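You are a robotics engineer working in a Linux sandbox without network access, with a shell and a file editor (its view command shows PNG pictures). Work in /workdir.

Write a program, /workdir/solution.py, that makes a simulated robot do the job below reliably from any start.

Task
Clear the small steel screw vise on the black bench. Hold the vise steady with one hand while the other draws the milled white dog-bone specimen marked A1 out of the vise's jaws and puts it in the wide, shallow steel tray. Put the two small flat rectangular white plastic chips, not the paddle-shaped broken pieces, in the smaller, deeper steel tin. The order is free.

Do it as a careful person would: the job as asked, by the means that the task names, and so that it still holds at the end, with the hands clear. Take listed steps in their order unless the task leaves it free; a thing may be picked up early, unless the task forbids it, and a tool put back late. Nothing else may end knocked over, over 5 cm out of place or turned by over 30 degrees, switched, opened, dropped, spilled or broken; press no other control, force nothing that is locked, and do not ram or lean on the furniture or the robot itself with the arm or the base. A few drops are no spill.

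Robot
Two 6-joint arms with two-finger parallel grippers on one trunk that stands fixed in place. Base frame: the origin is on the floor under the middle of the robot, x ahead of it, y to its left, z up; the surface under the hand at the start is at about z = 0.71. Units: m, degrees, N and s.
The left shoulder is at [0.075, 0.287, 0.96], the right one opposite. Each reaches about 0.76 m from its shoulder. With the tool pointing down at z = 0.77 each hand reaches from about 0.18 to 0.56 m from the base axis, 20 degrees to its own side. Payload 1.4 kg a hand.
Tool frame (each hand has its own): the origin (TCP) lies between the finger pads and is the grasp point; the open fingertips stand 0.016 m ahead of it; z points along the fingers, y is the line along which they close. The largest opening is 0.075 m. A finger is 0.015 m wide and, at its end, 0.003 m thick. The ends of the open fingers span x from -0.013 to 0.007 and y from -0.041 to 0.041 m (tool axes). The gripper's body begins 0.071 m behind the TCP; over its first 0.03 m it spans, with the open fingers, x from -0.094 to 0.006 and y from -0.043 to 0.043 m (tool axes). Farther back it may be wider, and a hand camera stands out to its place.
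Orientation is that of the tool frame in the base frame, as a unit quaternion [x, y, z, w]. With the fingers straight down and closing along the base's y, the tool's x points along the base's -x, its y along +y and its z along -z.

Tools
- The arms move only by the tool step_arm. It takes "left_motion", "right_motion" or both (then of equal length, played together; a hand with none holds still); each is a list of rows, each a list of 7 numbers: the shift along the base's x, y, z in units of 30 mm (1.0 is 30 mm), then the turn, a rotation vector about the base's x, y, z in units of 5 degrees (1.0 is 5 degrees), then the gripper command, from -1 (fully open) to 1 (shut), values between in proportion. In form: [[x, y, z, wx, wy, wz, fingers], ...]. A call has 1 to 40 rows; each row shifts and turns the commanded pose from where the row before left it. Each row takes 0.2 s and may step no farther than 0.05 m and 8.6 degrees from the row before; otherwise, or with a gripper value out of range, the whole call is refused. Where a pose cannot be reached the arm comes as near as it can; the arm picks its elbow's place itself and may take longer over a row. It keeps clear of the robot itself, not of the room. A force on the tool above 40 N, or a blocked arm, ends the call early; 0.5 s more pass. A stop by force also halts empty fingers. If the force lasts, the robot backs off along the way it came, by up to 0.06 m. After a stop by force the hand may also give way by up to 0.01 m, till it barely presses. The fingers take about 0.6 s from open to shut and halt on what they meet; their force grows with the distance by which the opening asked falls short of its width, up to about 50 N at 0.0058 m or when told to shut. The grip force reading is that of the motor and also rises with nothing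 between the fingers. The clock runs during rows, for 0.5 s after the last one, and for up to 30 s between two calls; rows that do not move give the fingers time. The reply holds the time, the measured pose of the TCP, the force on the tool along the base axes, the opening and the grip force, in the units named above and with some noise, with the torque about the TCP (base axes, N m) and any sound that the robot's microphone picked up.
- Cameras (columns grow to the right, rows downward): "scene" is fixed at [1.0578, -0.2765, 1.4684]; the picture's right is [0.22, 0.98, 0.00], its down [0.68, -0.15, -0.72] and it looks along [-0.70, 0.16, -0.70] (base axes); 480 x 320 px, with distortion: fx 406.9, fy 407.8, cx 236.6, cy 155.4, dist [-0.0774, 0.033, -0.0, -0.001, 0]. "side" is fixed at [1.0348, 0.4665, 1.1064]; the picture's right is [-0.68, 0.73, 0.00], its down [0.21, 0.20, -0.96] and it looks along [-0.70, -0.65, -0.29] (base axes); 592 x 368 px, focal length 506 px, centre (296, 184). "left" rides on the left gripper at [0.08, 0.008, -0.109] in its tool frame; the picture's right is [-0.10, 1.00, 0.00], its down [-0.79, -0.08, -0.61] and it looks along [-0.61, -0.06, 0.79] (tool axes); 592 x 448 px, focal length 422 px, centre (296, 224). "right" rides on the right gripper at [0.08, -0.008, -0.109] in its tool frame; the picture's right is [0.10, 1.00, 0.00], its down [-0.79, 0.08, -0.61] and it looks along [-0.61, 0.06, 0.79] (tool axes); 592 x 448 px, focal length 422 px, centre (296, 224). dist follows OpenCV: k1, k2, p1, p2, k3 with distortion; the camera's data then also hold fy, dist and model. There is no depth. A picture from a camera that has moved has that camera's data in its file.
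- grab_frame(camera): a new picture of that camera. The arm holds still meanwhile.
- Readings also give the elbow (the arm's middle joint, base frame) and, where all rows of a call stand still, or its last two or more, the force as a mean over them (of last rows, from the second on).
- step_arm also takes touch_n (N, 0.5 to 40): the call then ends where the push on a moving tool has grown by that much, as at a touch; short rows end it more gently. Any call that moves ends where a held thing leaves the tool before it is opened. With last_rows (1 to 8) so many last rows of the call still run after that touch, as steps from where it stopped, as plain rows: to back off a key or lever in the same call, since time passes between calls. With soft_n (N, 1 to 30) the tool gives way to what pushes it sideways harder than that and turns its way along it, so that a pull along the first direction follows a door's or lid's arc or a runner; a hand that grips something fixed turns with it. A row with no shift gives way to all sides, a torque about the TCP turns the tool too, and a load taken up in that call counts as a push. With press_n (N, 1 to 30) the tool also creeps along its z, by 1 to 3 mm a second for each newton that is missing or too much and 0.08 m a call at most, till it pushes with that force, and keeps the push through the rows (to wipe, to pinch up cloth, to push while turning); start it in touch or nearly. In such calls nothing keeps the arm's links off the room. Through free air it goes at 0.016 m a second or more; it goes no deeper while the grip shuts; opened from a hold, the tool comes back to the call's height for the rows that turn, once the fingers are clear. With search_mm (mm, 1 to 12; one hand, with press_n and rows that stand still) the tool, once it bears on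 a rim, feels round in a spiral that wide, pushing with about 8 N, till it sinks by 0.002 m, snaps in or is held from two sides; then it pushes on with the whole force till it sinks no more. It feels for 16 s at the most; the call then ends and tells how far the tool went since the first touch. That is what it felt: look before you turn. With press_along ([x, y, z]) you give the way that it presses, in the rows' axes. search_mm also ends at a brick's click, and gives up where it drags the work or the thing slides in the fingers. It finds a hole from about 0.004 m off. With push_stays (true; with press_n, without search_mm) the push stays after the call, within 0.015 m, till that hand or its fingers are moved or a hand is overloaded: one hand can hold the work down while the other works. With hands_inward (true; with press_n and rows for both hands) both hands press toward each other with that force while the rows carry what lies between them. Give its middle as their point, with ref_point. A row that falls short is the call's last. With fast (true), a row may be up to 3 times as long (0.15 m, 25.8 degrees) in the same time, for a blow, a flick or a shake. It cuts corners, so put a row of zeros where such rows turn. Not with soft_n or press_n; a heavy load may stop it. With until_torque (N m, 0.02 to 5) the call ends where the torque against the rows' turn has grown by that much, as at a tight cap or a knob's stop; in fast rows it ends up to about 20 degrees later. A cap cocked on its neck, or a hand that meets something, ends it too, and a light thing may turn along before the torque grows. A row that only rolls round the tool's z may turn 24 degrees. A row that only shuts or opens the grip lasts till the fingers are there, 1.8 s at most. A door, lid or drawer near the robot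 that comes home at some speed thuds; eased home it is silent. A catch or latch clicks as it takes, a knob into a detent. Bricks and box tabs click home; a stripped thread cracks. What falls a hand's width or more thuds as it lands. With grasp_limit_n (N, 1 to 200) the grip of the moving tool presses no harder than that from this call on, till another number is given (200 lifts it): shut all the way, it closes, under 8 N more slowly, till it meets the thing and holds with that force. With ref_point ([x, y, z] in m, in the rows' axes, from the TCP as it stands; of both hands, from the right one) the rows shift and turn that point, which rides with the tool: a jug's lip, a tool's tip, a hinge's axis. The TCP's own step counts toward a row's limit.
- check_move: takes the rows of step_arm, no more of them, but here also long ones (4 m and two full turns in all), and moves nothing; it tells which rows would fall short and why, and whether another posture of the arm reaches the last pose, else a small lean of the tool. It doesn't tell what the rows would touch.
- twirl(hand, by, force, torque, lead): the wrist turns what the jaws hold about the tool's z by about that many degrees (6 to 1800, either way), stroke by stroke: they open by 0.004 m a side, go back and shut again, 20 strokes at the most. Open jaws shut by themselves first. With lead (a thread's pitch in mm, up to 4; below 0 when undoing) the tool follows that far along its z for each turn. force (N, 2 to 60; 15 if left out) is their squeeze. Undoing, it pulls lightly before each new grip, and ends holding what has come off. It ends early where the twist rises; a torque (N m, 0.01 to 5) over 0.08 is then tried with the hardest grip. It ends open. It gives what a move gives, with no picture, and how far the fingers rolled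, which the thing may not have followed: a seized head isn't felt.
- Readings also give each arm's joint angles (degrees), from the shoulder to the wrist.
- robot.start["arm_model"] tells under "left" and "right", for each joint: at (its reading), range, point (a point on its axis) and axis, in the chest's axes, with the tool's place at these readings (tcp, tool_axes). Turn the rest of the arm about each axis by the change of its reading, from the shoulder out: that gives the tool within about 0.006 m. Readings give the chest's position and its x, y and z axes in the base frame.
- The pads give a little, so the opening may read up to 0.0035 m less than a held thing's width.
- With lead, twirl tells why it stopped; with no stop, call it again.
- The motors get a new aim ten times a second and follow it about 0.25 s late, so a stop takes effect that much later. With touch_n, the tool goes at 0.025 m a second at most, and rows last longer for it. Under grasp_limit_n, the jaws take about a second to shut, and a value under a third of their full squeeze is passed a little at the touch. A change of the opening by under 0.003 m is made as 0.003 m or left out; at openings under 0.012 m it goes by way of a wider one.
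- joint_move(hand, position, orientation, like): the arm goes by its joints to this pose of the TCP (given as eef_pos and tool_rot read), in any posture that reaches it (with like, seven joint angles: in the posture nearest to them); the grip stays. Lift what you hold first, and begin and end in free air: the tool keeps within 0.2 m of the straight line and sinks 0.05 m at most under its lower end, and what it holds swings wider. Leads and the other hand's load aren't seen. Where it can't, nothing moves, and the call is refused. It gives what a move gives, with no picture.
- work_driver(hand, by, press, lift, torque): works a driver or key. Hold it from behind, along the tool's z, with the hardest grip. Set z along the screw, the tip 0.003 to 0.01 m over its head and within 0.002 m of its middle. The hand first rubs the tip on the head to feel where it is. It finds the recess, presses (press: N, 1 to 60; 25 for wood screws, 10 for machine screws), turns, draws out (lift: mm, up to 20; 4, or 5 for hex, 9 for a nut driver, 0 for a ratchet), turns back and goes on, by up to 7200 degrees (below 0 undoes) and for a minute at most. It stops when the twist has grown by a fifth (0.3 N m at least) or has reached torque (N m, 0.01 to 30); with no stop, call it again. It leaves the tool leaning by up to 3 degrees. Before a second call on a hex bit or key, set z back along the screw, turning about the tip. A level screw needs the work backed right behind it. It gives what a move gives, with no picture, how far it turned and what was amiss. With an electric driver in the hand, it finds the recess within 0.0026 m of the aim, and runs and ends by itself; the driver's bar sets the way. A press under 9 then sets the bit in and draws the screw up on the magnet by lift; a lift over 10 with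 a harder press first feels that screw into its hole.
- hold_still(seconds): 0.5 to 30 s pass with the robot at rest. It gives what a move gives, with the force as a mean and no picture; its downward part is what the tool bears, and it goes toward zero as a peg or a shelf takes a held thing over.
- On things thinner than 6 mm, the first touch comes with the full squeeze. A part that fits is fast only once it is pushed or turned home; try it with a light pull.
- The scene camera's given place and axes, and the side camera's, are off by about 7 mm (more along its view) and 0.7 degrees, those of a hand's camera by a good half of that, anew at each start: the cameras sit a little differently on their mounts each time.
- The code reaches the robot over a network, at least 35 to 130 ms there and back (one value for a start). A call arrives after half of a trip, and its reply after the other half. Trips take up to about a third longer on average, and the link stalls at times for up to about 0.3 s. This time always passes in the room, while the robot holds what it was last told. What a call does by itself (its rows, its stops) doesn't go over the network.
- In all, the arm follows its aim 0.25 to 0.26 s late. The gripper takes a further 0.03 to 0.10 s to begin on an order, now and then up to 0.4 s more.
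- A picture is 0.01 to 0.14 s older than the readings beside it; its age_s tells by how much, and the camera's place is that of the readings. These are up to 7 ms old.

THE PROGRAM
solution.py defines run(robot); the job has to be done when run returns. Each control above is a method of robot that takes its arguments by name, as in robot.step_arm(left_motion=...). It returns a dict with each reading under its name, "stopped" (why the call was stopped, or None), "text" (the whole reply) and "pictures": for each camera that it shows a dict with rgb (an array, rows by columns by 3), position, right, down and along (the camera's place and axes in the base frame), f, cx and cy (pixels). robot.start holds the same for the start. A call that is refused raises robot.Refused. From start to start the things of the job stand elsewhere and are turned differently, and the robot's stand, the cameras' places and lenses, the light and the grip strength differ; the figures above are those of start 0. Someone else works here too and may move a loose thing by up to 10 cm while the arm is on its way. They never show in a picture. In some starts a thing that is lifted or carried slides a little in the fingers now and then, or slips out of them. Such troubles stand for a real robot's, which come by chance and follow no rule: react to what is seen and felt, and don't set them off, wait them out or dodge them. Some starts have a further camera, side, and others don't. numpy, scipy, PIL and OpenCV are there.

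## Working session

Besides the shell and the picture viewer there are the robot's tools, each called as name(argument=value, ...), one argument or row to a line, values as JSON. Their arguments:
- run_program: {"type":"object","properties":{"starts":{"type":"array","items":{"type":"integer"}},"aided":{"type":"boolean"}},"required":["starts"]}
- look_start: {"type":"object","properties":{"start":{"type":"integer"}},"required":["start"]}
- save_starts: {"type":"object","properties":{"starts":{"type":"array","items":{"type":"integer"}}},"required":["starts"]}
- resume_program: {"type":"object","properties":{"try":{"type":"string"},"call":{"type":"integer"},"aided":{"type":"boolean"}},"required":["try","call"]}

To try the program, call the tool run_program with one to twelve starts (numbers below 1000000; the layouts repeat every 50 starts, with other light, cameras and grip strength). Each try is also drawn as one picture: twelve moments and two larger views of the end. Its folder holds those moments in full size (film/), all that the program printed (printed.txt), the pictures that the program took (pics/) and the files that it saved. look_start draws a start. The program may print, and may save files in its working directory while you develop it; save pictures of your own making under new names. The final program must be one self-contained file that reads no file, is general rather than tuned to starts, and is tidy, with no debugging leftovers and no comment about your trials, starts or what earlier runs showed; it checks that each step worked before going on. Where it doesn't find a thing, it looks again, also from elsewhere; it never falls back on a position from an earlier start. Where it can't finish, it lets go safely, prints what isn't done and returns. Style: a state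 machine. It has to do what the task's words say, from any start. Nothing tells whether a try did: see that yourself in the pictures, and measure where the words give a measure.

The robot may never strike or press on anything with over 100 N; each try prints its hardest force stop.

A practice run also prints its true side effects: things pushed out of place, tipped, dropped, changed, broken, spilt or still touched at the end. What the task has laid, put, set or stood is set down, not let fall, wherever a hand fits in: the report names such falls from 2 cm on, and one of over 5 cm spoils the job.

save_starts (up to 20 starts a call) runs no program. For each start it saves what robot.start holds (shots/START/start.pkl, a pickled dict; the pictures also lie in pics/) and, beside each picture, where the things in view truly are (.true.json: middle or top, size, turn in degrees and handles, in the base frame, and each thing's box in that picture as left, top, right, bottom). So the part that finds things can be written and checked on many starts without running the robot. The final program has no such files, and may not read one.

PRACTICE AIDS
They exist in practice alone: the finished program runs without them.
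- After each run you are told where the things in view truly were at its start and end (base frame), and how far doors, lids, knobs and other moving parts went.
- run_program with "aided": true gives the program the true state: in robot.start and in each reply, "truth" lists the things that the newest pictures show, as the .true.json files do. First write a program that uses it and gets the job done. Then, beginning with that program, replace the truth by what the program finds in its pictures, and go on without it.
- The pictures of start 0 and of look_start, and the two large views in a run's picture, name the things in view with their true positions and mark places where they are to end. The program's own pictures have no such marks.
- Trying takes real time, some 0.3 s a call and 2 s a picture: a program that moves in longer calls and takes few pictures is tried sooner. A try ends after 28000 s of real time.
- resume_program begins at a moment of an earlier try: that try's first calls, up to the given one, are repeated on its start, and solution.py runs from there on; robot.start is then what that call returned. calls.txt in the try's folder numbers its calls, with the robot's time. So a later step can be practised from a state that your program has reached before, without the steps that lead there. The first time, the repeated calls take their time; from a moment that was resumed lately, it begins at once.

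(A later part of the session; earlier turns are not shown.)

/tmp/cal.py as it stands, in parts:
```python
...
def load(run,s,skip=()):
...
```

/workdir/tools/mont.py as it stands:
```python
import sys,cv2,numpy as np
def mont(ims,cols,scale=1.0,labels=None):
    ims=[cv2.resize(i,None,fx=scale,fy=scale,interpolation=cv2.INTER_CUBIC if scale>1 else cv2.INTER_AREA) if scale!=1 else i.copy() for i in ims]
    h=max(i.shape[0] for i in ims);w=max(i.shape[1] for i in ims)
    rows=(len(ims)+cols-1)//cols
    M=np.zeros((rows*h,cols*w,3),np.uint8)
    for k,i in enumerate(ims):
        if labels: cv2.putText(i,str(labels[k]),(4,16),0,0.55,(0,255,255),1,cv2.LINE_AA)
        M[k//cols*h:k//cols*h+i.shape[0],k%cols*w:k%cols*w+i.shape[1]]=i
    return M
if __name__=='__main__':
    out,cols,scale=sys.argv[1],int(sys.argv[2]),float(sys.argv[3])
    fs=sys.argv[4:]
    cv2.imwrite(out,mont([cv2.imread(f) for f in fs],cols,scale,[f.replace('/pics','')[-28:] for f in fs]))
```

run_program(
  starts=[1,2,3,5,8,11,15,20,24,25],
  aided=true,
)

```text
start 1: the program ran to its end; ended at 21 s after 19 calls; force stops 0; side effects: none; picture: runs/007_start1/film.png
truly, at the start (base frame, m): lower grip middle [0.507, -0.003, 0.732], turned -90.0 degrees; dog-bone specimen middle [0.594, -0.001, 0.721], turned -94.0 degrees; steel sample tray middle [0.469, -0.177, 0.727], turned 149.0 degrees; plastic offcut middle [0.383, 0.119, 0.712], turned 120.0 degrees; scrap tin middle [0.478, 0.285, 0.735], turned 146.0 degrees; plastic offcut middle [0.58, 0.075, 0.712], turned -95.0 degrees; lower grip jaw middle [0.53, 0.012, 0.739], slid to 0.002 (shut 0.0, open 0.006); lower grip clamp screw middle [0.529, 0.077, 0.74], turned to 480.0 degrees (shut 0.0, open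 1320.0); first strip end middle [0.62, -0.046, 0.711], turned to 0.0 degrees (shut 0.0, open 90.0); red buffer plunger middle [0.638, 0.25, 0.764], slid to -0.0 (shut 0.0, open 0.019); green buffer plunger middle [0.63, 0.137, 0.764], slid to -0.0 (shut 0.0, open 0.019); aluminium strip middle [0.62, 0.004, 0.711], turned -90.0 degrees; medium lab beaker middle [0.66, -0.14, 0.757], turned -80.0 degrees; blue buffer plunger middle [0.658, 0.197, 0.764], slid to -0.0 (shut 0.0, open 0.019); specimen half middle [0.644, -0.005, 0.722], turned -94.0 degrees; spring buffer middle [0.638, 0.25, 0.73], turned -104.0 degrees
truly, at the end (base frame, m): lower grip middle [0.507, 0.099, 0.732], turned -125.0 degrees; dog-bone specimen middle [0.594, -0.001, 0.721], turned -94.0 degrees; steel sample tray middle [0.469, -0.177, 0.727], turned 149.0 degrees; plastic offcut middle [0.383, 0.119, 0.712], turned 120.0 degrees; scrap tin middle [0.478, 0.285, 0.735], turned 146.0 degrees; plastic offcut middle [0.58, 0.075, 0.712], turned -95.0 degrees; lower grip jaw middle [0.534, 0.097, 0.739], slid to 0.002 (shut 0.0, open 0.006); lower grip clamp screw middle [0.571, 0.151, 0.74], turned to 480.0 degrees (shut 0.0, open 1320.0); green buffer plunger middle [0.63, 0.137, 0.764], slid to -0.0 (shut 0.0, open 0.019); spent specimen piece middle [0.615, 0.075, 0.711], turned 180.0 degrees; spring buffer middle [0.63, 0.137, 0.73], turned -68.0 degrees; aluminium strip middle [0.62, 0.004, 0.711], turned -90.0 degrees; spent specimen piece middle [0.65, 0.085, 0.711], turned 5.0 degrees; blue buffer plunger middle [0.658, 0.197, 0.764], slid to -0.0 (shut 0.0, open 0.019); aluminium strip middle [0.651, 0.019, 0.711], turned -90.0 degrees; specimen half middle [0.644, -0.005, 0.722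], turned -94.0 degrees
truly, parts that move: lower grip jaw slides from 0 (shut) to 6 (open) mm: 2 at the start, 2 to 2 on the way, 2 at the end; lower grip clamp screw turns from 0 (shut) to 1320 (open) degrees: 480 at the start, 480 to 480 on the way, 480 at the end; first strip end turns from 0 (shut) to 90 (open) degrees: 0 at the start, 0 to 0 on the way, 0 at the end; red buffer plunger slides from 0 (shut) to 19 (open) mm: -0 at the start, -0 to -0 on the way, -0 at the end; green buffer plunger slides from 0 (shut) to 19 (open) mm: -0 at the start, -0 to -0 on the way, -0 at the end; blue buffer plunger slides from 0 (shut) to 19 (open) mm: -0 at the start, -0 to -0 on the way, -0 at the end; second strip end turns from 0 (shut) to 90 (open) degrees: 0 at the start, 0 to 0 on the way, 0 at the end; third strip end turns from 0 (shut) to 90 (open) degrees: 0 at the start, 0 to 0 on the way, 0 at the end
left 14 [ 0. -0. -1.] [ 0.1  0.3 -0.6] None 3.4
right 14 [-1.  2. -1.] [0.  0.2 0.5] None 3.4
right 17 [-0. -3.  2.] [ 0.6 -0.3 -1.1] None 7.5
right 7 [ 1. -4.  0.] [-0.5 -0.5 -0.1] None 9.6
right 4 [3. 5. 5.] [ 0.3 -0.   0.5] None 10.9
right 22 [-3. -2. -6.] [0.5 0.1 0.9] None 16.0
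left 22 [-2.  1.  3.] [-0.7 -0.2  0.9] None 16.0
left 7 [ 0. -3.  3.] [-0.1 -0.1 -0. ] None 18.0
left 5 [ 3.  3. -8.] [ 1.2  0.8 -0.9] None 19.6
left 6 [-1. -2.  7.] [-0.4 -0.9  0.1] None 21.4

start 2: the program ran to its end; ended at 25 s after 19 calls; force stops 0; side effects: none; picture: runs/007_start2/film.png
truly, at the start (base frame, m): lower grip middle [0.557, -0.003, 0.732], turned -90.0 degrees; dog-bone specimen middle [0.644, -0.001, 0.721], turned -94.0 degrees; steel sample tray middle [0.457, -0.261, 0.727], turned -130.0 degrees; plastic offcut middle [0.463, -0.009, 0.712], turned -76.0 degrees; scrap tin middle [0.538, 0.317, 0.735], turned -16.0 degrees; plastic offcut middle [0.591, 0.116, 0.712], turned 19.0 degrees; lower grip jaw middle [0.58, 0.012, 0.739], slid to 0.002 (shut 0.0, open 0.006); lower grip clamp screw middle [0.579, 0.077, 0.74], turned to 480.0 degrees (shut 0.0, open 1320.0); medium lab beaker middle [0.71, -0.14, 0.757], turned -80.0 degrees; first strip end middle [0.67, -0.046, 0.711], turned to 0.0 degrees (shut 0.0, open 90.0); aluminium strip middle [0.67, 0.004, 0.711], turned -90.0 degrees; marker pen middle [0.671, -0.353, 0.719], turned -176.0 degrees; second strip end middle [0.701, -0.031, 0.711], turned to 0.0 degrees (shut 0.0, open 90.0); specimen half middle [0.694, -0.005, 0.722], turned -94.0 degrees; green buffer plunger middle [0.68, 0.137, 0.764], slid to -0.0 (shut 0.0, open 0.019)
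truly, at the end (base frame, m): lower grip middle [0.557, -0.003, 0.732], turned -90.0 degrees; dog-bone specimen middle [0.644, -0.001, 0.721], turned -94.0 degrees; steel sample tray middle [0.457, -0.261, 0.727], turned -130.0 degrees; plastic offcut middle [0.463, -0.009, 0.712], turned -76.0 degrees; scrap tin middle [0.538, 0.317, 0.735], turned -16.0 degrees; plastic offcut middle [0.591, 0.116, 0.712], turned 19.0 degrees; lower grip clamp screw middle [0.579, 0.077, 0.74], turned to 480.0 degrees (shut 0.0, open 1320.0); lower grip jaw middle [0.58, 0.012, 0.739], slid to 0.002 (shut 0.0, open 0.006); green buffer plunger middle [0.68, 0.137, 0.764], slid to -0.0 (shut 0.0, open 0.019); spring buffer middle [0.68, 0.137, 0.73], turned -68.0 degrees; spent specimen piece middle [0.665, 0.075, 0.711], turned 180.0 degrees; blue buffer plunger middle [0.708, 0.197, 0.764], slid to -0.0 (shut 0.0, open 0.019); red buffer plunger middle [0.688, 0.25, 0.764], slid to -0.0 (shut 0.0, open 0.019); spring buffer middle [0.708, 0.197, 0.73], turned -81.0 degrees; spent specimen piece middle [0.7, 0.085, 0.711], turned 5.0 degrees; spring buffer middle [0.688, 0.25, 0.73], turned -104.0 degrees
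truly, parts that move: lower grip jaw slides from 0 (shut) to 6 (open) mm: 2 at the start, 2 to 2 on the way, 2 at the end; lower grip clamp screw turns from 0 (shut) to 1320 (open) degrees: 480 at the start, 480 to 480 on the way, 480 at the end; first strip end turns from 0 (shut) to 90 (open) degrees: 0 at the start, 0 to 0 on the way, 0 at the end; second strip end turns from 0 (shut) to 90 (open) degrees: 0 at the start, 0 to 0 on the way, 0 at the end; green buffer plunger slides from 0 (shut) to 19 (open) mm: -0 at the start, -0 to -0 on the way, -0 at the end; fourth bench drawer slides from 0 (shut) to 370 (open) mm: 0 at the start, 0 to 0 on the way, 0 at the end; stirrer plate heat dial turns from 270 (shut) to 0 (open) degrees: 270 at the start, 270 to 270 on the way, 270 at the end; third strip end turns from 0 (shut) to 90 (open) degrees: 0 at the start, 0 to 0 on the way, 0 at the end
left 14 [-3.  0.  2.] [-0.1  0.6 -0.3] None 3.4
right 14 [ 1. -0.  0.] [0.1 0.4 0.5] None 3.4
right 15 [-0.  1.  2.] [ 0.6 -0.4 -0.7] None 7.4
right 10 [ 1. -4.  2.] [-0.7 -0.5 -0.4] None 10.1
right 9 [0. 3. 2.] [0.5 0.2 0. ] None 12.6
right 30 [-1. -2. -7.] [-0.1 -0.7  1.1] None 19.3
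left 30 [ 3. -0.  1.] [-0.7 -0.7  0.7] None 19.3
left 8 [ 1. -3. -1.] [ 0.1  0.3 -0.2] None 21.6
left 3 [-2. -1.  3.] [-0.4 -0.4 -0.2] None 22.9
left 5 [2. 2. 1.] [0.1 0.2 0.2] None 24.6

start 3: the program ran to its end; ended at 24 s after 19 calls; force stops 0; side effects: none; picture: runs/007_start3/film.png
truly, at the start (base frame, m): lower grip middle [0.557, 0.047, 0.732], turned -90.0 degrees; dog-bone specimen middle [0.644, 0.049, 0.721], turned -94.0 degrees; steel sample tray middle [0.481, -0.191, 0.727], turned 88.0 degrees; plastic offcut middle [0.598, 0.131, 0.712], turned 61.0 degrees; scrap tin middle [0.451, 0.349, 0.735], turned -24.0 degrees; plastic offcut middle [0.584, 0.179, 0.712], turned -62.0 degrees; lower grip clamp screw middle [0.579, 0.127, 0.74], turned to 480.0 degrees (shut 0.0, open 1320.0); lower grip jaw middle [0.58, 0.062, 0.739], slid to 0.002 (shut 0.0, open 0.006); green buffer plunger middle [0.68, 0.187, 0.764], slid to -0.0 (shut 0.0, open 0.019); red buffer plunger middle [0.688, 0.3, 0.764], slid to -0.0 (shut 0.0, open 0.019); spring buffer middle [0.68, 0.187, 0.73], turned -68.0 degrees; spent specimen piece middle [0.665, 0.125, 0.711], turned -180.0 degrees; blue buffer plunger middle [0.708, 0.247, 0.764], slid to -0.0 (shut 0.0, open 0.019); first strip end middle [0.67, 0.004, 0.711], turned to 0.0 degrees (shut 0.0, open 90.0); medium lab beaker middle [0.71, -0.09, 0.757], turned -80.0 degrees; spring buffer middle [0.688, 0.3, 0.73], turned -104.0 degrees
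truly, at the end (base frame, m): lower grip middle [0.473, 0.066, 0.732], turned -144.0 degrees; dog-bone specimen middle [0.644, 0.049, 0.721], turned -94.0 degrees; steel sample tray middle [0.481, -0.191, 0.727], turned 88.0 degrees; plastic offcut middle [0.598, 0.131, 0.712], turned 61.0 degrees; scrap tin middle [0.451, 0.349, 0.735], turned -24.0 degrees; plastic offcut middle [0.584, 0.179, 0.712], turned -62.0 degrees; lower grip clamp screw middle [0.55, 0.095, 0.74], turned to 480.0 degrees (shut 0.0, open 1320.0); lower grip jaw middle [0.499, 0.056, 0.739], slid to 0.002 (shut 0.0, open 0.006); green buffer plunger middle [0.68, 0.187, 0.764], slid to -0.0 (shut 0.0, open 0.019); spring buffer middle [0.68, 0.187, 0.73], turned -68.0 degrees; spent specimen piece middle [0.665, 0.125, 0.711], turned -180.0 degrees; blue buffer plunger middle [0.708, 0.247, 0.764], slid to -0.0 (shut 0.0, open 0.019); red buffer plunger middle [0.688, 0.3, 0.764], slid to -0.0 (shut 0.0, open 0.019); spent specimen piece middle [0.7, 0.135, 0.711], turned 5.0 degrees; spring buffer middle [0.708, 0.247, 0.73], turned -81.0 degrees; spring buffer middle [0.688, 0.3, 0.73], turned -104.0 degrees
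truly, parts that move: lower grip clamp screw turns from 0 (shut) to 1320 (open) degrees: 480 at the start, 480 to 480 on the way, 480 at the end; lower grip jaw slides from 0 (shut) to 6 (open) mm: 2 at the start, 2 to 2 on the way, 2 at the end; green buffer plunger slides from 0 (shut) to 19 (open) mm: -0 at the start, -0 to -0 on the way, -0 at the end; red buffer plunger slides from 0 (shut) to 19 (open) mm: -0 at the start, -0 to -0 on the way, -0 at the end; blue buffer plunger slides from 0 (shut) to 19 (open) mm: -0 at the start, -0 to -0 on the way, -0 at the end; first strip end turns from 0 (shut) to 90 (open) degrees: 0 at the start, 0 to 0 on the way, 0 at the end; stirrer plate heat dial turns from 270 (shut) to 0 (open) degrees: 270 at the start, 270 to 270 on the way, 270 at the end; fourth bench drawer slides from 0 (shut) to 370 (open) mm: 0 at the start, 0 to 0 on the way, 0 at the end
left 14 [-0.  1.  1.] [ 0.   0.4 -0.3] None 3.4
right 14 [ 1. -0. -1.] [0.1 0.4 0.7] None 3.4
right 16 [-0. -0.  3.] [ 0.9 -0.2 -0.9] None 7.6
right 10 [ 0. -1.  1.] [ 0.2 -0.6 -0.2] None 10.3
right 13 [1. 2. 3.] [-0.2 -0.5  1.3] None 13.6
right 20 [ 2. -2. -5.] [ 0.5 -0.2 -0.3] None 18.3
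left 20 [-0. -2.  1.] [-0.6 -0.4  0.8] None 18.3
left 8 [-2.  1.  0.] [-0.  -0.  -0.3] None 20.6
left 4 [ 0. -3.  7.] [-0.2 -0.8  0.3] None 22.1
left 5 [  2.   4. -11.] [ 0.6  1.1 -1.1] None 23.8

start 5: the program ran to its end; ended at 27 s after 19 calls; force stops 0; side effects: none; picture: runs/007_start5/film.png
truly, at the start (base frame, m): lower grip middle [0.607, -0.003, 0.732], turned -90.0 degrees; dog-bone specimen middle [0.695, 0.009, 0.713], turned 178.0 degrees; steel sample tray middle [0.504, -0.206, 0.727], turned -52.0 degrees; plastic offcut middle [0.534, 0.06, 0.712], turned 8.0 degrees; scrap tin middle [0.586, 0.215, 0.735], turned 97.0 degrees; plastic offcut middle [0.692, -0.015, 0.712], turned 7.0 degrees; lower grip clamp screw middle [0.629, 0.077, 0.74], turned to 480.0 degrees (shut 0.0, open 1320.0); lower grip jaw middle [0.63, 0.012, 0.739], slid to 0.002 (shut 0.0, open 0.006)
truly, at the end (base frame, m): lower grip middle [0.607, -0.003, 0.732], turned -90.0 degrees; dog-bone specimen middle [0.695, 0.009, 0.713], turned 178.0 degrees; steel sample tray middle [0.504, -0.206, 0.727], turned -52.0 degrees; plastic offcut middle [0.534, 0.06, 0.712], turned 8.0 degrees; scrap tin middle [0.586, 0.215, 0.735], turned 97.0 degrees; plastic offcut middle [0.692, -0.015, 0.712], turned 7.0 degrees; lower grip jaw middle [0.63, 0.012, 0.739], slid to 0.002 (shut 0.0, open 0.006); lower grip clamp screw middle [0.629, 0.077, 0.74], turned to 480.0 degrees (shut 0.0, open 1320.0); aluminium strip middle [0.72, 0.004, 0.711], turned -90.0 degrees; first strip end middle [0.72, -0.046, 0.711], turned to -0.0 degrees (shut 0.0, open 90.0); spent specimen piece middle [0.715, 0.075, 0.711], turned 180.0 degrees; specimen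 half middle [0.745, 0.007, 0.713], turned 180.0 degrees; aluminium strip middle [0.751, 0.019, 0.711], turned -90.0 degrees; second strip end middle [0.751, -0.031, 0.711], turned to 0.0 degrees (shut 0.0, open 90.0); spent specimen piece middle [0.75, 0.085, 0.711], turned 5.0 degrees; green buffer plunger middle [0.73, 0.137, 0.764], slid to -0.0 (shut 0.0, open 0.019)
truly, parts that move: lower grip clamp screw turns from 0 (shut) to 1320 (open) degrees: 480 at the start, 480 to 480 on the way, 480 at the end; lower grip jaw slides from 0 (shut) to 6 (open) mm: 2 at the start, 2 to 2 on the way, 2 at the end; first strip end turns from 0 (shut) to 90 (open) degrees: -0 at the start, -0 to -0 on the way, -0 at the end; second strip end turns from 0 (shut) to 90 (open) degrees: 0 at the start, 0 to 0 on the way, 0 at the end; fourth bench drawer slides from 0 (shut) to 370 (open) mm: 0 at the start, 0 to 0 on the way, 0 at the end; third strip end turns from 0 (shut) to 90 (open) degrees: 0 at the start, 0 to 0 on the way, 0 at the end; green buffer plunger slides from 0 (shut) to 19 (open) mm: -0 at the start, -0 to -0 on the way, -0 at the end; red buffer plunger slides from 0 (shut) to 19 (open) mm: -0 at the start, -0 to -0 on the way, -0 at the end
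left 14 [-0. -0.  1.] [-0.3  0.4 -0.5] None 3.4
right 14 [ 0. -1.  0.] [-0.1  0.2  0.2] None 3.4
right 16 [0. 2. 1.] [ 0.6  0.2 -0.6] None 7.8
right 9 [-4. -2.  2.] [-0.1 -0.3  0. ] None 10.3
right 12 [4. 3. 4.] [-0.4 -0.5  0.4] None 13.5
right 20 [ 2. -1. -8.] [ 0.4 -0.3 -0.2] None 18.3
left 20 [2. 0. 1.] [-0.2 -0.3  0.7] None 18.3
left 13 [-3. -1.  2.] [-0.4  0.3  0.2] None 21.6
left 9 [ 2. -0. -0.] [ 0.5 -0.2 -0.8] None 24.2
left 9 [-0. -2.  6.] [-0.8 -0.3 -0.2] None 26.8

start 8: the program ran to its end; ended at 23 s after 19 calls; force stops 0; side effects: none; picture: runs/007_start8/film.png
truly, at the start (base frame, m): lower grip middle [0.557, 0.047, 0.732], turned -90.0 degrees; dog-bone specimen middle [0.644, 0.049, 0.721], turned -94.0 degrees; steel sample tray middle [0.48, -0.272, 0.727], turned 92.0 degrees; plastic offcut middle [0.603, 0.188, 0.712], turned -106.0 degrees; scrap tin middle [0.44, 0.236, 0.735], turned -3.0 degrees; plastic offcut middle [0.483, 0.059, 0.712], turned -124.0 degrees; lower grip clamp screw middle [0.579, 0.127, 0.74], turned to 480.0 degrees (shut 0.0, open 1320.0); lower grip jaw middle [0.58, 0.062, 0.739], slid to 0.002 (shut 0.0, open 0.006); green buffer plunger middle [0.68, 0.187, 0.764], slid to -0.0 (shut 0.0, open 0.019); spring buffer middle [0.68, 0.187, 0.73], turned -68.0 degrees; spent specimen piece middle [0.665, 0.125, 0.711], turned -180.0 degrees; red buffer plunger middle [0.688, 0.3, 0.764], slid to -0.0 (shut 0.0, open 0.019); blue buffer plunger middle [0.708, 0.247, 0.764], slid to -0.0 (shut 0.0, open 0.019); aluminium strip middle [0.67, 0.054, 0.711], turned -90.0 degrees; spring buffer middle [0.688, 0.3, 0.73], turned -104.0 degrees; spent specimen piece middle [0.7, 0.135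, 0.711], turned 5.0 degrees
truly, at the end (base frame, m): lower grip middle [0.557, 0.047, 0.732], turned -90.0 degrees; dog-bone specimen middle [0.644, 0.049, 0.721], turned -94.0 degrees; steel sample tray middle [0.48, -0.272, 0.727], turned 92.0 degrees; plastic offcut middle [0.603, 0.188, 0.712], turned -106.0 degrees; scrap tin middle [0.44, 0.236, 0.735], turned -3.0 degrees; plastic offcut middle [0.483, 0.059, 0.712], turned -124.0 degrees; lower grip jaw middle [0.58, 0.062, 0.739], slid to 0.002 (shut 0.0, open 0.006); lower grip clamp screw middle [0.579, 0.127, 0.74], turned to 480.0 degrees (shut 0.0, open 1320.0); spent specimen piece middle [0.665, 0.125, 0.711], turned -180.0 degrees; aluminium strip middle [0.67, 0.054, 0.711], turned -90.0 degrees; first strip end middle [0.67, 0.004, 0.711], turned to 0.0 degrees (shut 0.0, open 90.0); green buffer plunger middle [0.68, 0.187, 0.764], slid to -0.0 (shut 0.0, open 0.019); specimen half middle [0.694, 0.046, 0.722], turned -94.0 degrees; spring buffer middle [0.68, 0.187, 0.73], turned -68.0 degrees; aluminium strip middle [0.701, 0.069, 0.711], turned -90.0 degrees; spent specimen piece middle [0.7, 0.135, 0.711], turned 5.0 degrees
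truly, parts that move: lower grip clamp screw turns from 0 (shut) to 1320 (open) degrees: 480 at the start, 480 to 480 on the way, 480 at the end; lower grip jaw slides from 0 (shut) to 6 (open) mm: 2 at the start, 2 to 2 on the way, 2 at the end; green buffer plunger slides from 0 (shut) to 19 (open) mm: -0 at the start, -0 to -0 on the way, -0 at the end; red buffer plunger slides from 0 (shut) to 19 (open) mm: -0 at the start, -0 to -0 on the way, -0 at the end; blue buffer plunger slides from 0 (shut) to 19 (open) mm: -0 at the start, -0 to -0 on the way, -0 at the end; stirrer plate heat dial turns from 270 (shut) to 0 (open) degrees: 270 at the start, 270 to 270 on the way, 270 at the end; stirrer plate stir dial turns from 0 (shut) to 180 (open) degrees: 0 at the start, 0 to 0 on the way, 0 at the end; first strip end turns from 0 (shut) to 90 (open) degrees: 0 at the start, 0 to 0 on the way, 0 at the end
left 14 [ 1.  2. -0.] [-0.1  0.4 -0.6] None 3.4
right 14 [-0. -1.  1.] [0.  0.5 0.3] None 3.4
right 15 [-0.  2.  0.] [ 1.3 -0.1 -1. ] None 7.1
right 11 [ 1. -1.  2.] [ 0.1 -0.7 -0.2] None 9.9
right 13 [-0.  2.  6.] [-0.3 -0.6  1.1] None 13.2
right 20 [ 2. -1. -9.] [ 0.7 -0.1  0. ] None 17.8
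left 20 [-3. -2.  1.] [-1.  -0.3  0.9] None 17.8
left 6 [-1.  1.  2.] [ 0.  -0.5 -0. ] None 19.6
left 5 [ 1. -4.  3.] [-0.   0.3 -0.1] None 21.2
left 5 [-0.  3. -9.] [ 1.2  0.8 -0.4] None 22.8

start 11: the program ran to its end; ended at 25 s after 19 calls; force stops 0; side effects: none; picture: runs/007_start11/film.png
truly, at the start (base frame, m): lower grip middle [0.557, -0.003, 0.732], turned -90.0 degrees; dog-bone specimen middle [0.644, -0.001, 0.721], turned -94.0 degrees; steel sample tray middle [0.498, -0.213, 0.727], turned 97.0 degrees; plastic offcut middle [0.466, 0.093, 0.712], turned 73.0 degrees; scrap tin middle [0.475, 0.287, 0.735], turned 174.0 degrees; plastic offcut middle [0.477, 0.214, 0.712], turned 66.0 degrees; lower grip clamp screw middle [0.579, 0.077, 0.74], turned to 480.0 degrees (shut 0.0, open 1320.0); lower grip jaw middle [0.58, 0.012, 0.739], slid to 0.002 (shut 0.0, open 0.006); green buffer plunger middle [0.68, 0.137, 0.764], slid to -0.0 (shut 0.0, open 0.019); red buffer plunger middle [0.688, 0.25, 0.764], slid to -0.0 (shut 0.0, open 0.019); spring buffer middle [0.68, 0.137, 0.73], turned -68.0 degrees; blue buffer plunger middle [0.708, 0.197, 0.764], slid to -0.0 (shut 0.0, open 0.019); spent specimen piece middle [0.665, 0.075, 0.711], turned 180.0 degrees; spring buffer middle [0.688, 0.25, 0.73], turned -104.0 degrees; spring buffer middle [0.708, 0.197, 0.73], turned -81.0 degrees; spent specimen piece middle [0.7, 0.085, 0.711], turned 5.0 degrees
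truly, at the end (base frame, m): lower grip middle [0.557, -0.003, 0.732], turned -90.0 degrees; dog-bone specimen middle [0.644, -0.001, 0.721], turned -94.0 degrees; steel sample tray middle [0.498, -0.213, 0.727], turned 97.0 degrees; plastic offcut middle [0.466, 0.093, 0.712], turned 73.0 degrees; scrap tin middle [0.475, 0.287, 0.735], turned 174.0 degrees; plastic offcut middle [0.477, 0.214, 0.712], turned 66.0 degrees; lower grip clamp screw middle [0.579, 0.077, 0.74], turned to 480.0 degrees (shut 0.0, open 1320.0); lower grip jaw middle [0.58, 0.012, 0.739], slid to 0.002 (shut 0.0, open 0.006); green buffer plunger middle [0.68, 0.137, 0.764], slid to -0.0 (shut 0.0, open 0.019); red buffer plunger middle [0.688, 0.25, 0.764], slid to -0.0 (shut 0.0, open 0.019); spring buffer middle [0.68, 0.137, 0.73], turned -68.0 degrees; spring buffer middle [0.688, 0.25, 0.73], turned -104.0 degrees; blue buffer plunger middle [0.708, 0.197, 0.764], slid to -0.0 (shut 0.0, open 0.019); spent specimen piece middle [0.665, 0.075, 0.711], turned 180.0 degrees; spring buffer middle [0.708, 0.197, 0.73], turned -81.0 degrees; spent specimen piece middle [0.7, 0.085, 0.711], turned 5.0 degrees
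truly, parts that move: lower grip clamp screw turns from 0 (shut) to 1320 (open) degrees: 480 at the start, 480 to 480 on the way, 480 at the end; lower grip jaw slides from 0 (shut) to 6 (open) mm: 2 at the start, 2 to 2 on the way, 2 at the end; green buffer plunger slides from 0 (shut) to 19 (open) mm: -0 at the start, -0 to -0 on the way, -0 at the end; red buffer plunger slides from 0 (shut) to 19 (open) mm: -0 at the start, -0 to -0 on the way, -0 at the end; blue buffer plunger slides from 0 (shut) to 19 (open) mm: -0 at the start, -0 to -0 on the way, -0 at the end; first strip end turns from 0 (shut) to 90 (open) degrees: 0 at the start, 0 to 0 on the way, 0 at the end; second strip end turns from 0 (shut) to 90 (open) degrees: 0 at the start, 0 to 0 on the way, 0 at the end; third strip end turns from 0 (shut) to 90 (open) degrees: 0 at the start, 0 to 0 on the way, 0 at the end
left 14 [-1.  0. -1.] [ 0.1  0.2 -0.5] None 3.4
right 14 [1. 0. 0.] [-0.2  0.3  0.3] None 3.4
right 16 [-2. -0.  1.] [ 0.4  0.2 -0.9] None 7.6
right 9 [ 2. -2.  3.] [-0.2 -0.5 -0. ] None 10.2
right 9 [0. 2. 3.] [ 0.1 -0.3 -0. ] None 12.7
right 30 [ 2. -2. -6.] [-0.4 -0.8  1. ] None 19.4
left 30 [-0. -2.  3.] [-0.7 -0.2  0.9] None 19.4
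left 7 [-1.  2.  1.] [ 0.2  0.4 -0.3] None 21.5
left 4 [ 5. -2.  2.] [ 0.3 -1.3 -0.6] None 23.0
left 4 [-4.  1. -9.] [-0.4  1.7  0.5] None 24.5

start 15: the program ran to its end; ended at 22 s after 19 calls; force stops 0; side effects: none; picture: runs/007_start15/film.png
truly, at the start (base frame, m): lower grip middle [0.507, -0.003, 0.732], turned -90.0 degrees; dog-bone specimen middle [0.594, -0.001, 0.721], turned -94.0 degrees; steel sample tray middle [0.468, -0.316, 0.727], turned 108.0 degrees; plastic offcut middle [0.397, 0.232, 0.712], turned 121.0 degrees; scrap tin middle [0.506, 0.146, 0.735], turned -72.0 degrees; plastic offcut middle [0.409, 0.185, 0.712], turned -166.0 degrees; lower grip jaw middle [0.53, 0.012, 0.739], slid to 0.002 (shut 0.0, open 0.006); lower grip clamp screw middle [0.529, 0.077, 0.74], turned to 480.0 degrees (shut 0.0, open 1320.0); first strip end middle [0.62, -0.046, 0.711], turned to 0.0 degrees (shut 0.0, open 90.0); aluminium strip middle [0.62, 0.004, 0.711], turned -90.0 degrees; green buffer plunger middle [0.63, 0.137, 0.764], slid to -0.0 (shut 0.0, open 0.019); medium lab beaker middle [0.66, -0.14, 0.757], turned -80.0 degrees; specimen half middle [0.644, -0.005, 0.722], turned -94.0 degrees; second strip end middle [0.651, -0.031, 0.711], turned to 0.0 degrees (shut 0.0, open 90.0); spent specimen piece middle [0.615, 0.075, 0.711], turned 180.0 degrees; spring buffer middle [0.63, 0.137, 0.73], turned -68.0 degrees
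truly, at the end (base frame, m): lower grip middle [0.507, -0.003, 0.732], turned -90.0 degrees; dog-bone specimen middle [0.594, -0.001, 0.721], turned -94.0 degrees; steel sample tray middle [0.468, -0.316, 0.727], turned 108.0 degrees; plastic offcut middle [0.397, 0.232, 0.712], turned 121.0 degrees; scrap tin middle [0.506, 0.146, 0.735], turned -72.0 degrees; plastic offcut middle [0.409, 0.185, 0.712], turned -166.0 degrees; lower grip clamp screw middle [0.529, 0.077, 0.74], turned to 480.0 degrees (shut 0.0, open 1320.0); lower grip jaw middle [0.53, 0.012, 0.739], slid to 0.002 (shut 0.0, open 0.006); green buffer plunger middle [0.63, 0.137, 0.764], slid to -0.0 (shut 0.0, open 0.019); red buffer plunger middle [0.638, 0.25, 0.764], slid to -0.0 (shut 0.0, open 0.019); spring buffer middle [0.63, 0.137, 0.73], turned -68.0 degrees; spent specimen piece middle [0.615, 0.075, 0.711], turned 180.0 degrees; spring buffer middle [0.638, 0.25, 0.73], turned -104.0 degrees; blue buffer plunger middle [0.658, 0.197, 0.764], slid to -0.0 (shut 0.0, open 0.019); spring buffer middle [0.658, 0.197, 0.73], turned -81.0 degrees; spent specimen piece middle [0.65, 0.085, 0.711], turned 5.0 degrees
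truly, parts that move: lower grip jaw slides from 0 (shut) to 6 (open) mm: 2 at the start, 2 to 2 on the way, 2 at the end; lower grip clamp screw turns from 0 (shut) to 1320 (open) degrees: 480 at the start, 480 to 480 on the way, 480 at the end; first strip end turns from 0 (shut) to 90 (open) degrees: 0 at the start, 0 to 0 on the way, 0 at the end; green buffer plunger slides from 0 (shut) to 19 (open) mm: -0 at the start, -0 to -0 on the way, -0 at the end; second strip end turns from 0 (shut) to 90 (open) degrees: 0 at the start, 0 to 0 on the way, 0 at the end; stirrer plate heat dial turns from 270 (shut) to 0 (open) degrees: 270 at the start, 270 to 270 on the way, 270 at the end; stirrer plate stir dial turns from 0 (shut) to 180 (open) degrees: 0 at the start, 0 to 0 on the way, 0 at the end; fourth bench drawer slides from 0 (shut) to 370 (open) mm: 0 at the start, 0 to 0 on the way, 0 at the end
left 14 [-0.  1. -1.] [ 0.1  0.5 -0.6] None 3.5
right 14 [0. 1. 1.] [-0.2  0.3  0.8] None 3.5
right 14 [-1. -1.  1.] [ 0.6 -0.3 -1.4] None 7.4
right 10 [ 2. -1.  3.] [-0.7 -0.4  0.3] None 10.2
right 4 [0. 1. 1.] [ 0.3 -0.1  0.4] None 11.8
right 22 [ 2. -2. -5.] [0.1 0.1 0.4] None 17.0
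left 22 [-1. -1.  3.] [-0.6  0.3  0.8] None 17.0
left 5 [ 0. -0.  1.] [-0.4 -0.4 -0. ] None 18.7
left 7 [-0.  0. -7.] [ 0.7  1.1 -0.5] None 20.9
left 3 [-0. -0.  5.] [-0.9 -0.6 -0. ] None 22.2

start 20: the program ran to its end; ended at 22 s after 19 calls; force stops 0; side effects: none; picture: runs/007_start20/film.png
truly, at the start (base frame, m): lower grip middle [0.557, -0.053, 0.732], turned -90.0 degrees; dog-bone specimen middle [0.644, -0.051, 0.721], turned -94.0 degrees; steel sample tray middle [0.451, -0.329, 0.727], turned -71.0 degrees; plastic offcut middle [0.446, -0.048, 0.712], turned -80.0 degrees; scrap tin middle [0.56, 0.129, 0.735], turned 7.0 degrees; plastic offcut middle [0.477, -0.015, 0.712], turned 128.0 degrees; lower grip jaw middle [0.58, -0.038, 0.739], slid to 0.002 (shut 0.0, open 0.006); lower grip clamp screw middle [0.579, 0.027, 0.74], turned to 480.0 degrees (shut 0.0, open 1320.0); medium lab beaker middle [0.71, -0.19, 0.757], turned -80.0 degrees; marker pen middle [0.671, -0.403, 0.719], turned -176.0 degrees; first strip end middle [0.67, -0.096, 0.711], turned to 0.0 degrees (shut 0.0, open 90.0); aluminium strip middle [0.67, -0.046, 0.711], turned -90.0 degrees
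truly, at the end (base frame, m): lower grip middle [0.557, -0.053, 0.732], turned -90.0 degrees; dog-bone specimen middle [0.644, -0.051, 0.721], turned -94.0 degrees; steel sample tray middle [0.451, -0.329, 0.727], turned -71.0 degrees; plastic offcut middle [0.446, -0.048, 0.712], turned -80.0 degrees; scrap tin middle [0.56, 0.129, 0.735], turned 7.0 degrees; plastic offcut middle [0.477, -0.015, 0.712], turned 128.0 degrees; lower grip clamp screw middle [0.579, 0.027, 0.74], turned to 480.0 degrees (shut 0.0, open 1320.0); lower grip jaw middle [0.58, -0.038, 0.739], slid to 0.002 (shut 0.0, open 0.006); spent specimen piece middle [0.665, 0.025, 0.711], turned 180.0 degrees; green buffer plunger middle [0.68, 0.087, 0.764], slid to -0.0 (shut 0.0, open 0.019); aluminium strip middle [0.67, -0.046, 0.711], turned -90.0 degrees; spring buffer middle [0.68, 0.087, 0.73], turned -68.0 degrees; first strip end middle [0.67, -0.096, 0.711], turned to 0.0 degrees (shut 0.0, open 90.0); specimen half middle [0.694, -0.055, 0.722], turned -94.0 degrees; spent specimen piece middle [0.7, 0.035, 0.711], turned 5.0 degrees; aluminium strip middle [0.701, -0.031, 0.711], turned -90.0 degrees
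truly, parts that move: lower grip jaw slides from 0 (shut) to 6 (open) mm: 2 at the start, 2 to 2 on the way, 2 at the end; lower grip clamp screw turns from 0 (shut) to 1320 (open) degrees: 480 at the start, 480 to 480 on the way, 480 at the end; first strip end turns from 0 (shut) to 90 (open) degrees: 0 at the start, 0 to 0 on the way, 0 at the end; small spanner jaw slides from 0 (shut) to 12 (open) mm: -0 at the start, -0 to -0 on the way, -0 at the end; fourth bench drawer slides from 0 (shut) to 370 (open) mm: 0 at the start, 0 to 0 on the way, 0 at the end; stirrer plate heat dial turns from 270 (shut) to 0 (open) degrees: 270 at the start, 270 to 270 on the way, 270 at the end; second strip end turns from 0 (shut) to 90 (open) degrees: 0 at the start, 0 to 0 on the way, 0 at the end; third strip end turns from 0 (shut) to 90 (open) degrees: 0 at the start, 0 to 0 on the way, 0 at the end
left 14 [ 0. -0.  1.] [-0.   0.3 -0.4] None 3.4
right 14 [-1.  0. -1.] [-0.   0.4  0.8] None 3.4
right 14 [1. 1. 1.] [ 1.1 -0.5 -1.3] None 7.2
right 10 [ 0. -1.  3.] [-0.6 -1.   0.1] None 9.9
right 4 [ 1. -1.  3.] [ 0.1  0.3 -0.2] None 11.3
right 24 [ 0. -0. -7.] [-0.1 -0.1  1. ] None 16.8
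left 24 [1. 1. 3.] [-0.5 -0.7  0.4] None 16.8
left 8 [-1. -2.  2.] [-0.   0.4  0.1] None 19.1
left 5 [ 3.  1. -2.] [ 0.3 -0.3 -0.4] None 20.8
left 4 [-2. -1.  1.] [-0.2  0.2  1.1] None 22.3

start 24: the program ran to its end; ended at 25 s after 19 calls; force stops 0; side effects: none; picture: runs/007_start24/film.png
truly, at the start (base frame, m): lower grip middle [0.607, -0.053, 0.732], turned -90.0 degrees; dog-bone specimen middle [0.694, -0.051, 0.721], turned -94.0 degrees; steel sample tray middle [0.518, -0.394, 0.727], turned -52.0 degrees; plastic offcut middle [0.497, 0.042, 0.712], turned -144.0 degrees; scrap tin middle [0.618, 0.323, 0.735], turned -56.0 degrees; plastic offcut middle [0.549, 0.16, 0.712], turned -116.0 degrees; lower grip jaw middle [0.63, -0.038, 0.739], slid to 0.002 (shut 0.0, open 0.006); lower grip clamp screw middle [0.629, 0.027, 0.74], turned to 480.0 degrees (shut 0.0, open 1320.0)
truly, at the end (base frame, m): lower grip middle [0.607, -0.053, 0.732], turned -90.0 degrees; dog-bone specimen middle [0.694, -0.051, 0.721], turned -94.0 degrees; steel sample tray middle [0.518, -0.394, 0.727], turned -52.0 degrees; plastic offcut middle [0.497, 0.042, 0.712], turned -144.0 degrees; scrap tin middle [0.618, 0.323, 0.735], turned -56.0 degrees; plastic offcut middle [0.549, 0.16, 0.712], turned -116.0 degrees; lower grip clamp screw middle [0.629, 0.027, 0.74], turned to 480.0 degrees (shut 0.0, open 1320.0); red buffer plunger middle [0.738, 0.2, 0.764], slid to -0.0 (shut 0.0, open 0.019); green buffer plunger middle [0.73, 0.087, 0.764], slid to -0.0 (shut 0.0, open 0.019); lower grip jaw middle [0.63, -0.038, 0.739], slid to 0.002 (shut 0.0, open 0.006); spring buffer middle [0.738, 0.2, 0.73], turned -104.0 degrees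; spring buffer middle [0.73, 0.087, 0.73], turned -68.0 degrees; blue buffer plunger middle [0.758, 0.147, 0.764], slid to -0.0 (shut 0.0, open 0.019); spring buffer middle [0.758, 0.147, 0.73], turned -81.0 degrees; spent specimen piece middle [0.715, 0.025, 0.711], turned 180.0 degrees; spent specimen piece middle [0.75, 0.035, 0.711], turned 5.0 degrees
truly, parts that move: lower grip jaw slides from 0 (shut) to 6 (open) mm: 2 at the start, 2 to 2 on the way, 2 at the end; lower grip clamp screw turns from 0 (shut) to 1320 (open) degrees: 480 at the start, 480 to 480 on the way, 480 at the end; stirrer plate heat dial turns from 270 (shut) to 0 (open) degrees: 270 at the start, 270 to 270 on the way, 270 at the end; stirrer plate stir dial turns from 0 (shut) to 180 (open) degrees: 0 at the start, 0 to 0 on the way, 0 at the end; fourth bench drawer slides from 0 (shut) to 370 (open) mm: 0 at the start, 0 to 0 on the way, 0 at the end; first strip end turns from 0 (shut) to 90 (open) degrees: 0 at the start, 0 to 0 on the way, 0 at the end; second strip end turns from 0 (shut) to 90 (open) degrees: 0 at the start, 0 to 0 on the way, 0 at the end; third strip end turns from 0 (shut) to 90 (open) degrees: 0 at the start, 0 to 0 on the way, 0 at the end
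left 14 [1. 0. 0.] [ 0.1  0.5 -0.5] None 3.4
right 14 [ 1. -0.  1.] [0.  0.3 0.5] None 3.4
right 13 [-2.  0.  1.] [ 0.7 -0.4 -0.9] None 6.8
right 14 [1. 1. 3.] [ 0.2 -0.5 -0.2] None 10.3
right 4 [1. 1. 6.] [-0.8 -0.7  0.6] None 11.7
right 24 [  3.  -3. -10.] [-0.  -1.1  0.1] None 17.2
left 24 [-0.  3.  3.] [-0.4 -0.3  1. ] None 17.2
left 14 [-0. -3.  1.] [-0.1 -0.1 -0.1] None 20.7
left 8 [ 1. -2.  0.] [ 0.3 -0.1 -1.1] None 22.9
left 5 [-1.  5. -8.] [0.1 1.1 0.2] None 24.6

start 25: the program ran to its end; ended at 27 s after 19 calls; force stops 0; side effects: none; picture: runs/007_start25/film.png
truly, at the start (base frame, m): lower grip middle [0.557, -0.053, 0.732], turned -90.0 degrees; dog-bone specimen middle [0.644, -0.051, 0.721], turned -94.0 degrees; steel sample tray middle [0.472, -0.241, 0.727], turned 160.0 degrees; plastic offcut middle [0.505, 0.185, 0.712], turned 5.0 degrees; scrap tin middle [0.493, 0.306, 0.735], turned -53.0 degrees; plastic offcut middle [0.624, -0.012, 0.712], turned 44.0 degrees; lower grip jaw middle [0.58, -0.038, 0.739], slid to 0.002 (shut 0.0, open 0.006); lower grip clamp screw middle [0.579, 0.027, 0.74], turned to 480.0 degrees (shut 0.0, open 1320.0); first strip end middle [0.67, -0.096, 0.711], turned to 0.0 degrees (shut 0.0, open 90.0); green buffer plunger middle [0.68, 0.087, 0.764], slid to -0.0 (shut 0.0, open 0.019); aluminium strip middle [0.67, -0.046, 0.711], turned -90.0 degrees
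truly, at the end (base frame, m): lower grip middle [0.557, -0.053, 0.732], turned -90.0 degrees; dog-bone specimen middle [0.644, -0.051, 0.721], turned -94.0 degrees; steel sample tray middle [0.472, -0.241, 0.727], turned 160.0 degrees; plastic offcut middle [0.505, 0.185, 0.712], turned 5.0 degrees; scrap tin middle [0.493, 0.306, 0.735], turned -53.0 degrees; plastic offcut middle [0.624, -0.012, 0.712], turned 44.0 degrees; lower grip clamp screw middle [0.579, 0.027, 0.74], turned to 480.0 degrees (shut 0.0, open 1320.0); lower grip jaw middle [0.58, -0.038, 0.739], slid to 0.002 (shut 0.0, open 0.006); green buffer plunger middle [0.68, 0.087, 0.764], slid to -0.0 (shut 0.0, open 0.019); spent specimen piece middle [0.665, 0.025, 0.711], turned -180.0 degrees; spring buffer middle [0.68, 0.087, 0.73], turned -68.0 degrees; aluminium strip middle [0.67, -0.046, 0.711], turned -90.0 degrees; spent specimen piece middle [0.7, 0.035, 0.711], turned 5.0 degrees; specimen half middle [0.694, -0.054, 0.722], turned -94.0 degrees; aluminium strip middle [0.701, -0.031, 0.711], turned -90.0 degrees; first strip end middle [0.67, -0.096, 0.711], turned to 0.0 degrees (shut 0.0, open 90.0)
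truly, parts that move: lower grip jaw slides from 0 (shut) to 6 (open) mm: 2 at the start, 2 to 2 on the way, 2 at the end; lower grip clamp screw turns from 0 (shut) to 1320 (open) degrees: 480 at the start, 480 to 480 on the way, 480 at the end; first strip end turns from 0 (shut) to 90 (open) degrees: 0 at the start, 0 to 0 on the way, 0 at the end; green buffer plunger slides from 0 (shut) to 19 (open) mm: -0 at the start, -0 to -0 on the way, -0 at the end; small spanner jaw slides from 0 (shut) to 12 (open) mm: -0 at the start, -0 to -0 on the way, -0 at the end; small spanner thumb screw turns from 0 (shut) to 1440 (open) degrees: 0 at the start, 0 to 0 on the way, 0 at the end; second strip end turns from 0 (shut) to 90 (open) degrees: 0 at the start, 0 to 0 on the way, 0 at the end; third strip end turns from 0 (shut) to 90 (open) degrees: 0 at the start, 0 to 0 on the way, 0 at the end
left 14 [-0.  1. -1.] [-0.   0.3 -0.3] None 3.4
right 14 [ 0. -0. -0.] [-0.4  0.3  0.6] None 3.4
right 16 [-0. -0.  3.] [ 0.4  0.1 -0.9] None 7.9
right 9 [ 0. -3.  3.] [-0.5 -0.5 -0.3] None 10.5
right 4 [2. 2. 3.] [0.6 0.  0.2] None 12.1
right 24 [ 0. -1. -9.] [ 0.1 -0.2  0.9] None 17.7
left 24 [ 0. -1.  3.] [-0.5 -0.4  0.8] None 17.7
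left 9 [-2.  1.  1.] [ 0.2 -0.1 -0. ] None 20.4
left 8 [ 6. -1. -0.] [ 0.1 -0.8 -0.7] None 22.8
left 14 [-3.  0.  4.] [-0.  -0.4  0.9] None 26.5
```

```bash
cd /workdir; ls runs/007_start1/pics/*.png | xargs -n1 basename | tr '\n' ' '; python3 - <<'EOF'
import sys,pickle;sys.path.insert(0,'tools')
from mont import *
ims=[];lab=[]
for s in(1,5):
    for L in pickle.load(open(f'runs/007_start{s}/log.pkl','rb')):
        if s==5 and L[4]=='park' and L[1] in('left','right'):continue
        ims.append(L[2]['rgb'][...,::-1].copy());lab.append(f'{s} {L[1]} {L[4]}')
cv2.imwrite('v/a.png',mont(ims,5,.66,lab))
EOF
```

```text
000_left.png 000_right.png 000_scene.png 000_side.png 002_left.png 003_right.png 004_scene.png 005_side.png 007_right.png 010_right.png 012_right.png 015_left.png 017_left.png 019_left.png 022_left.png 
```

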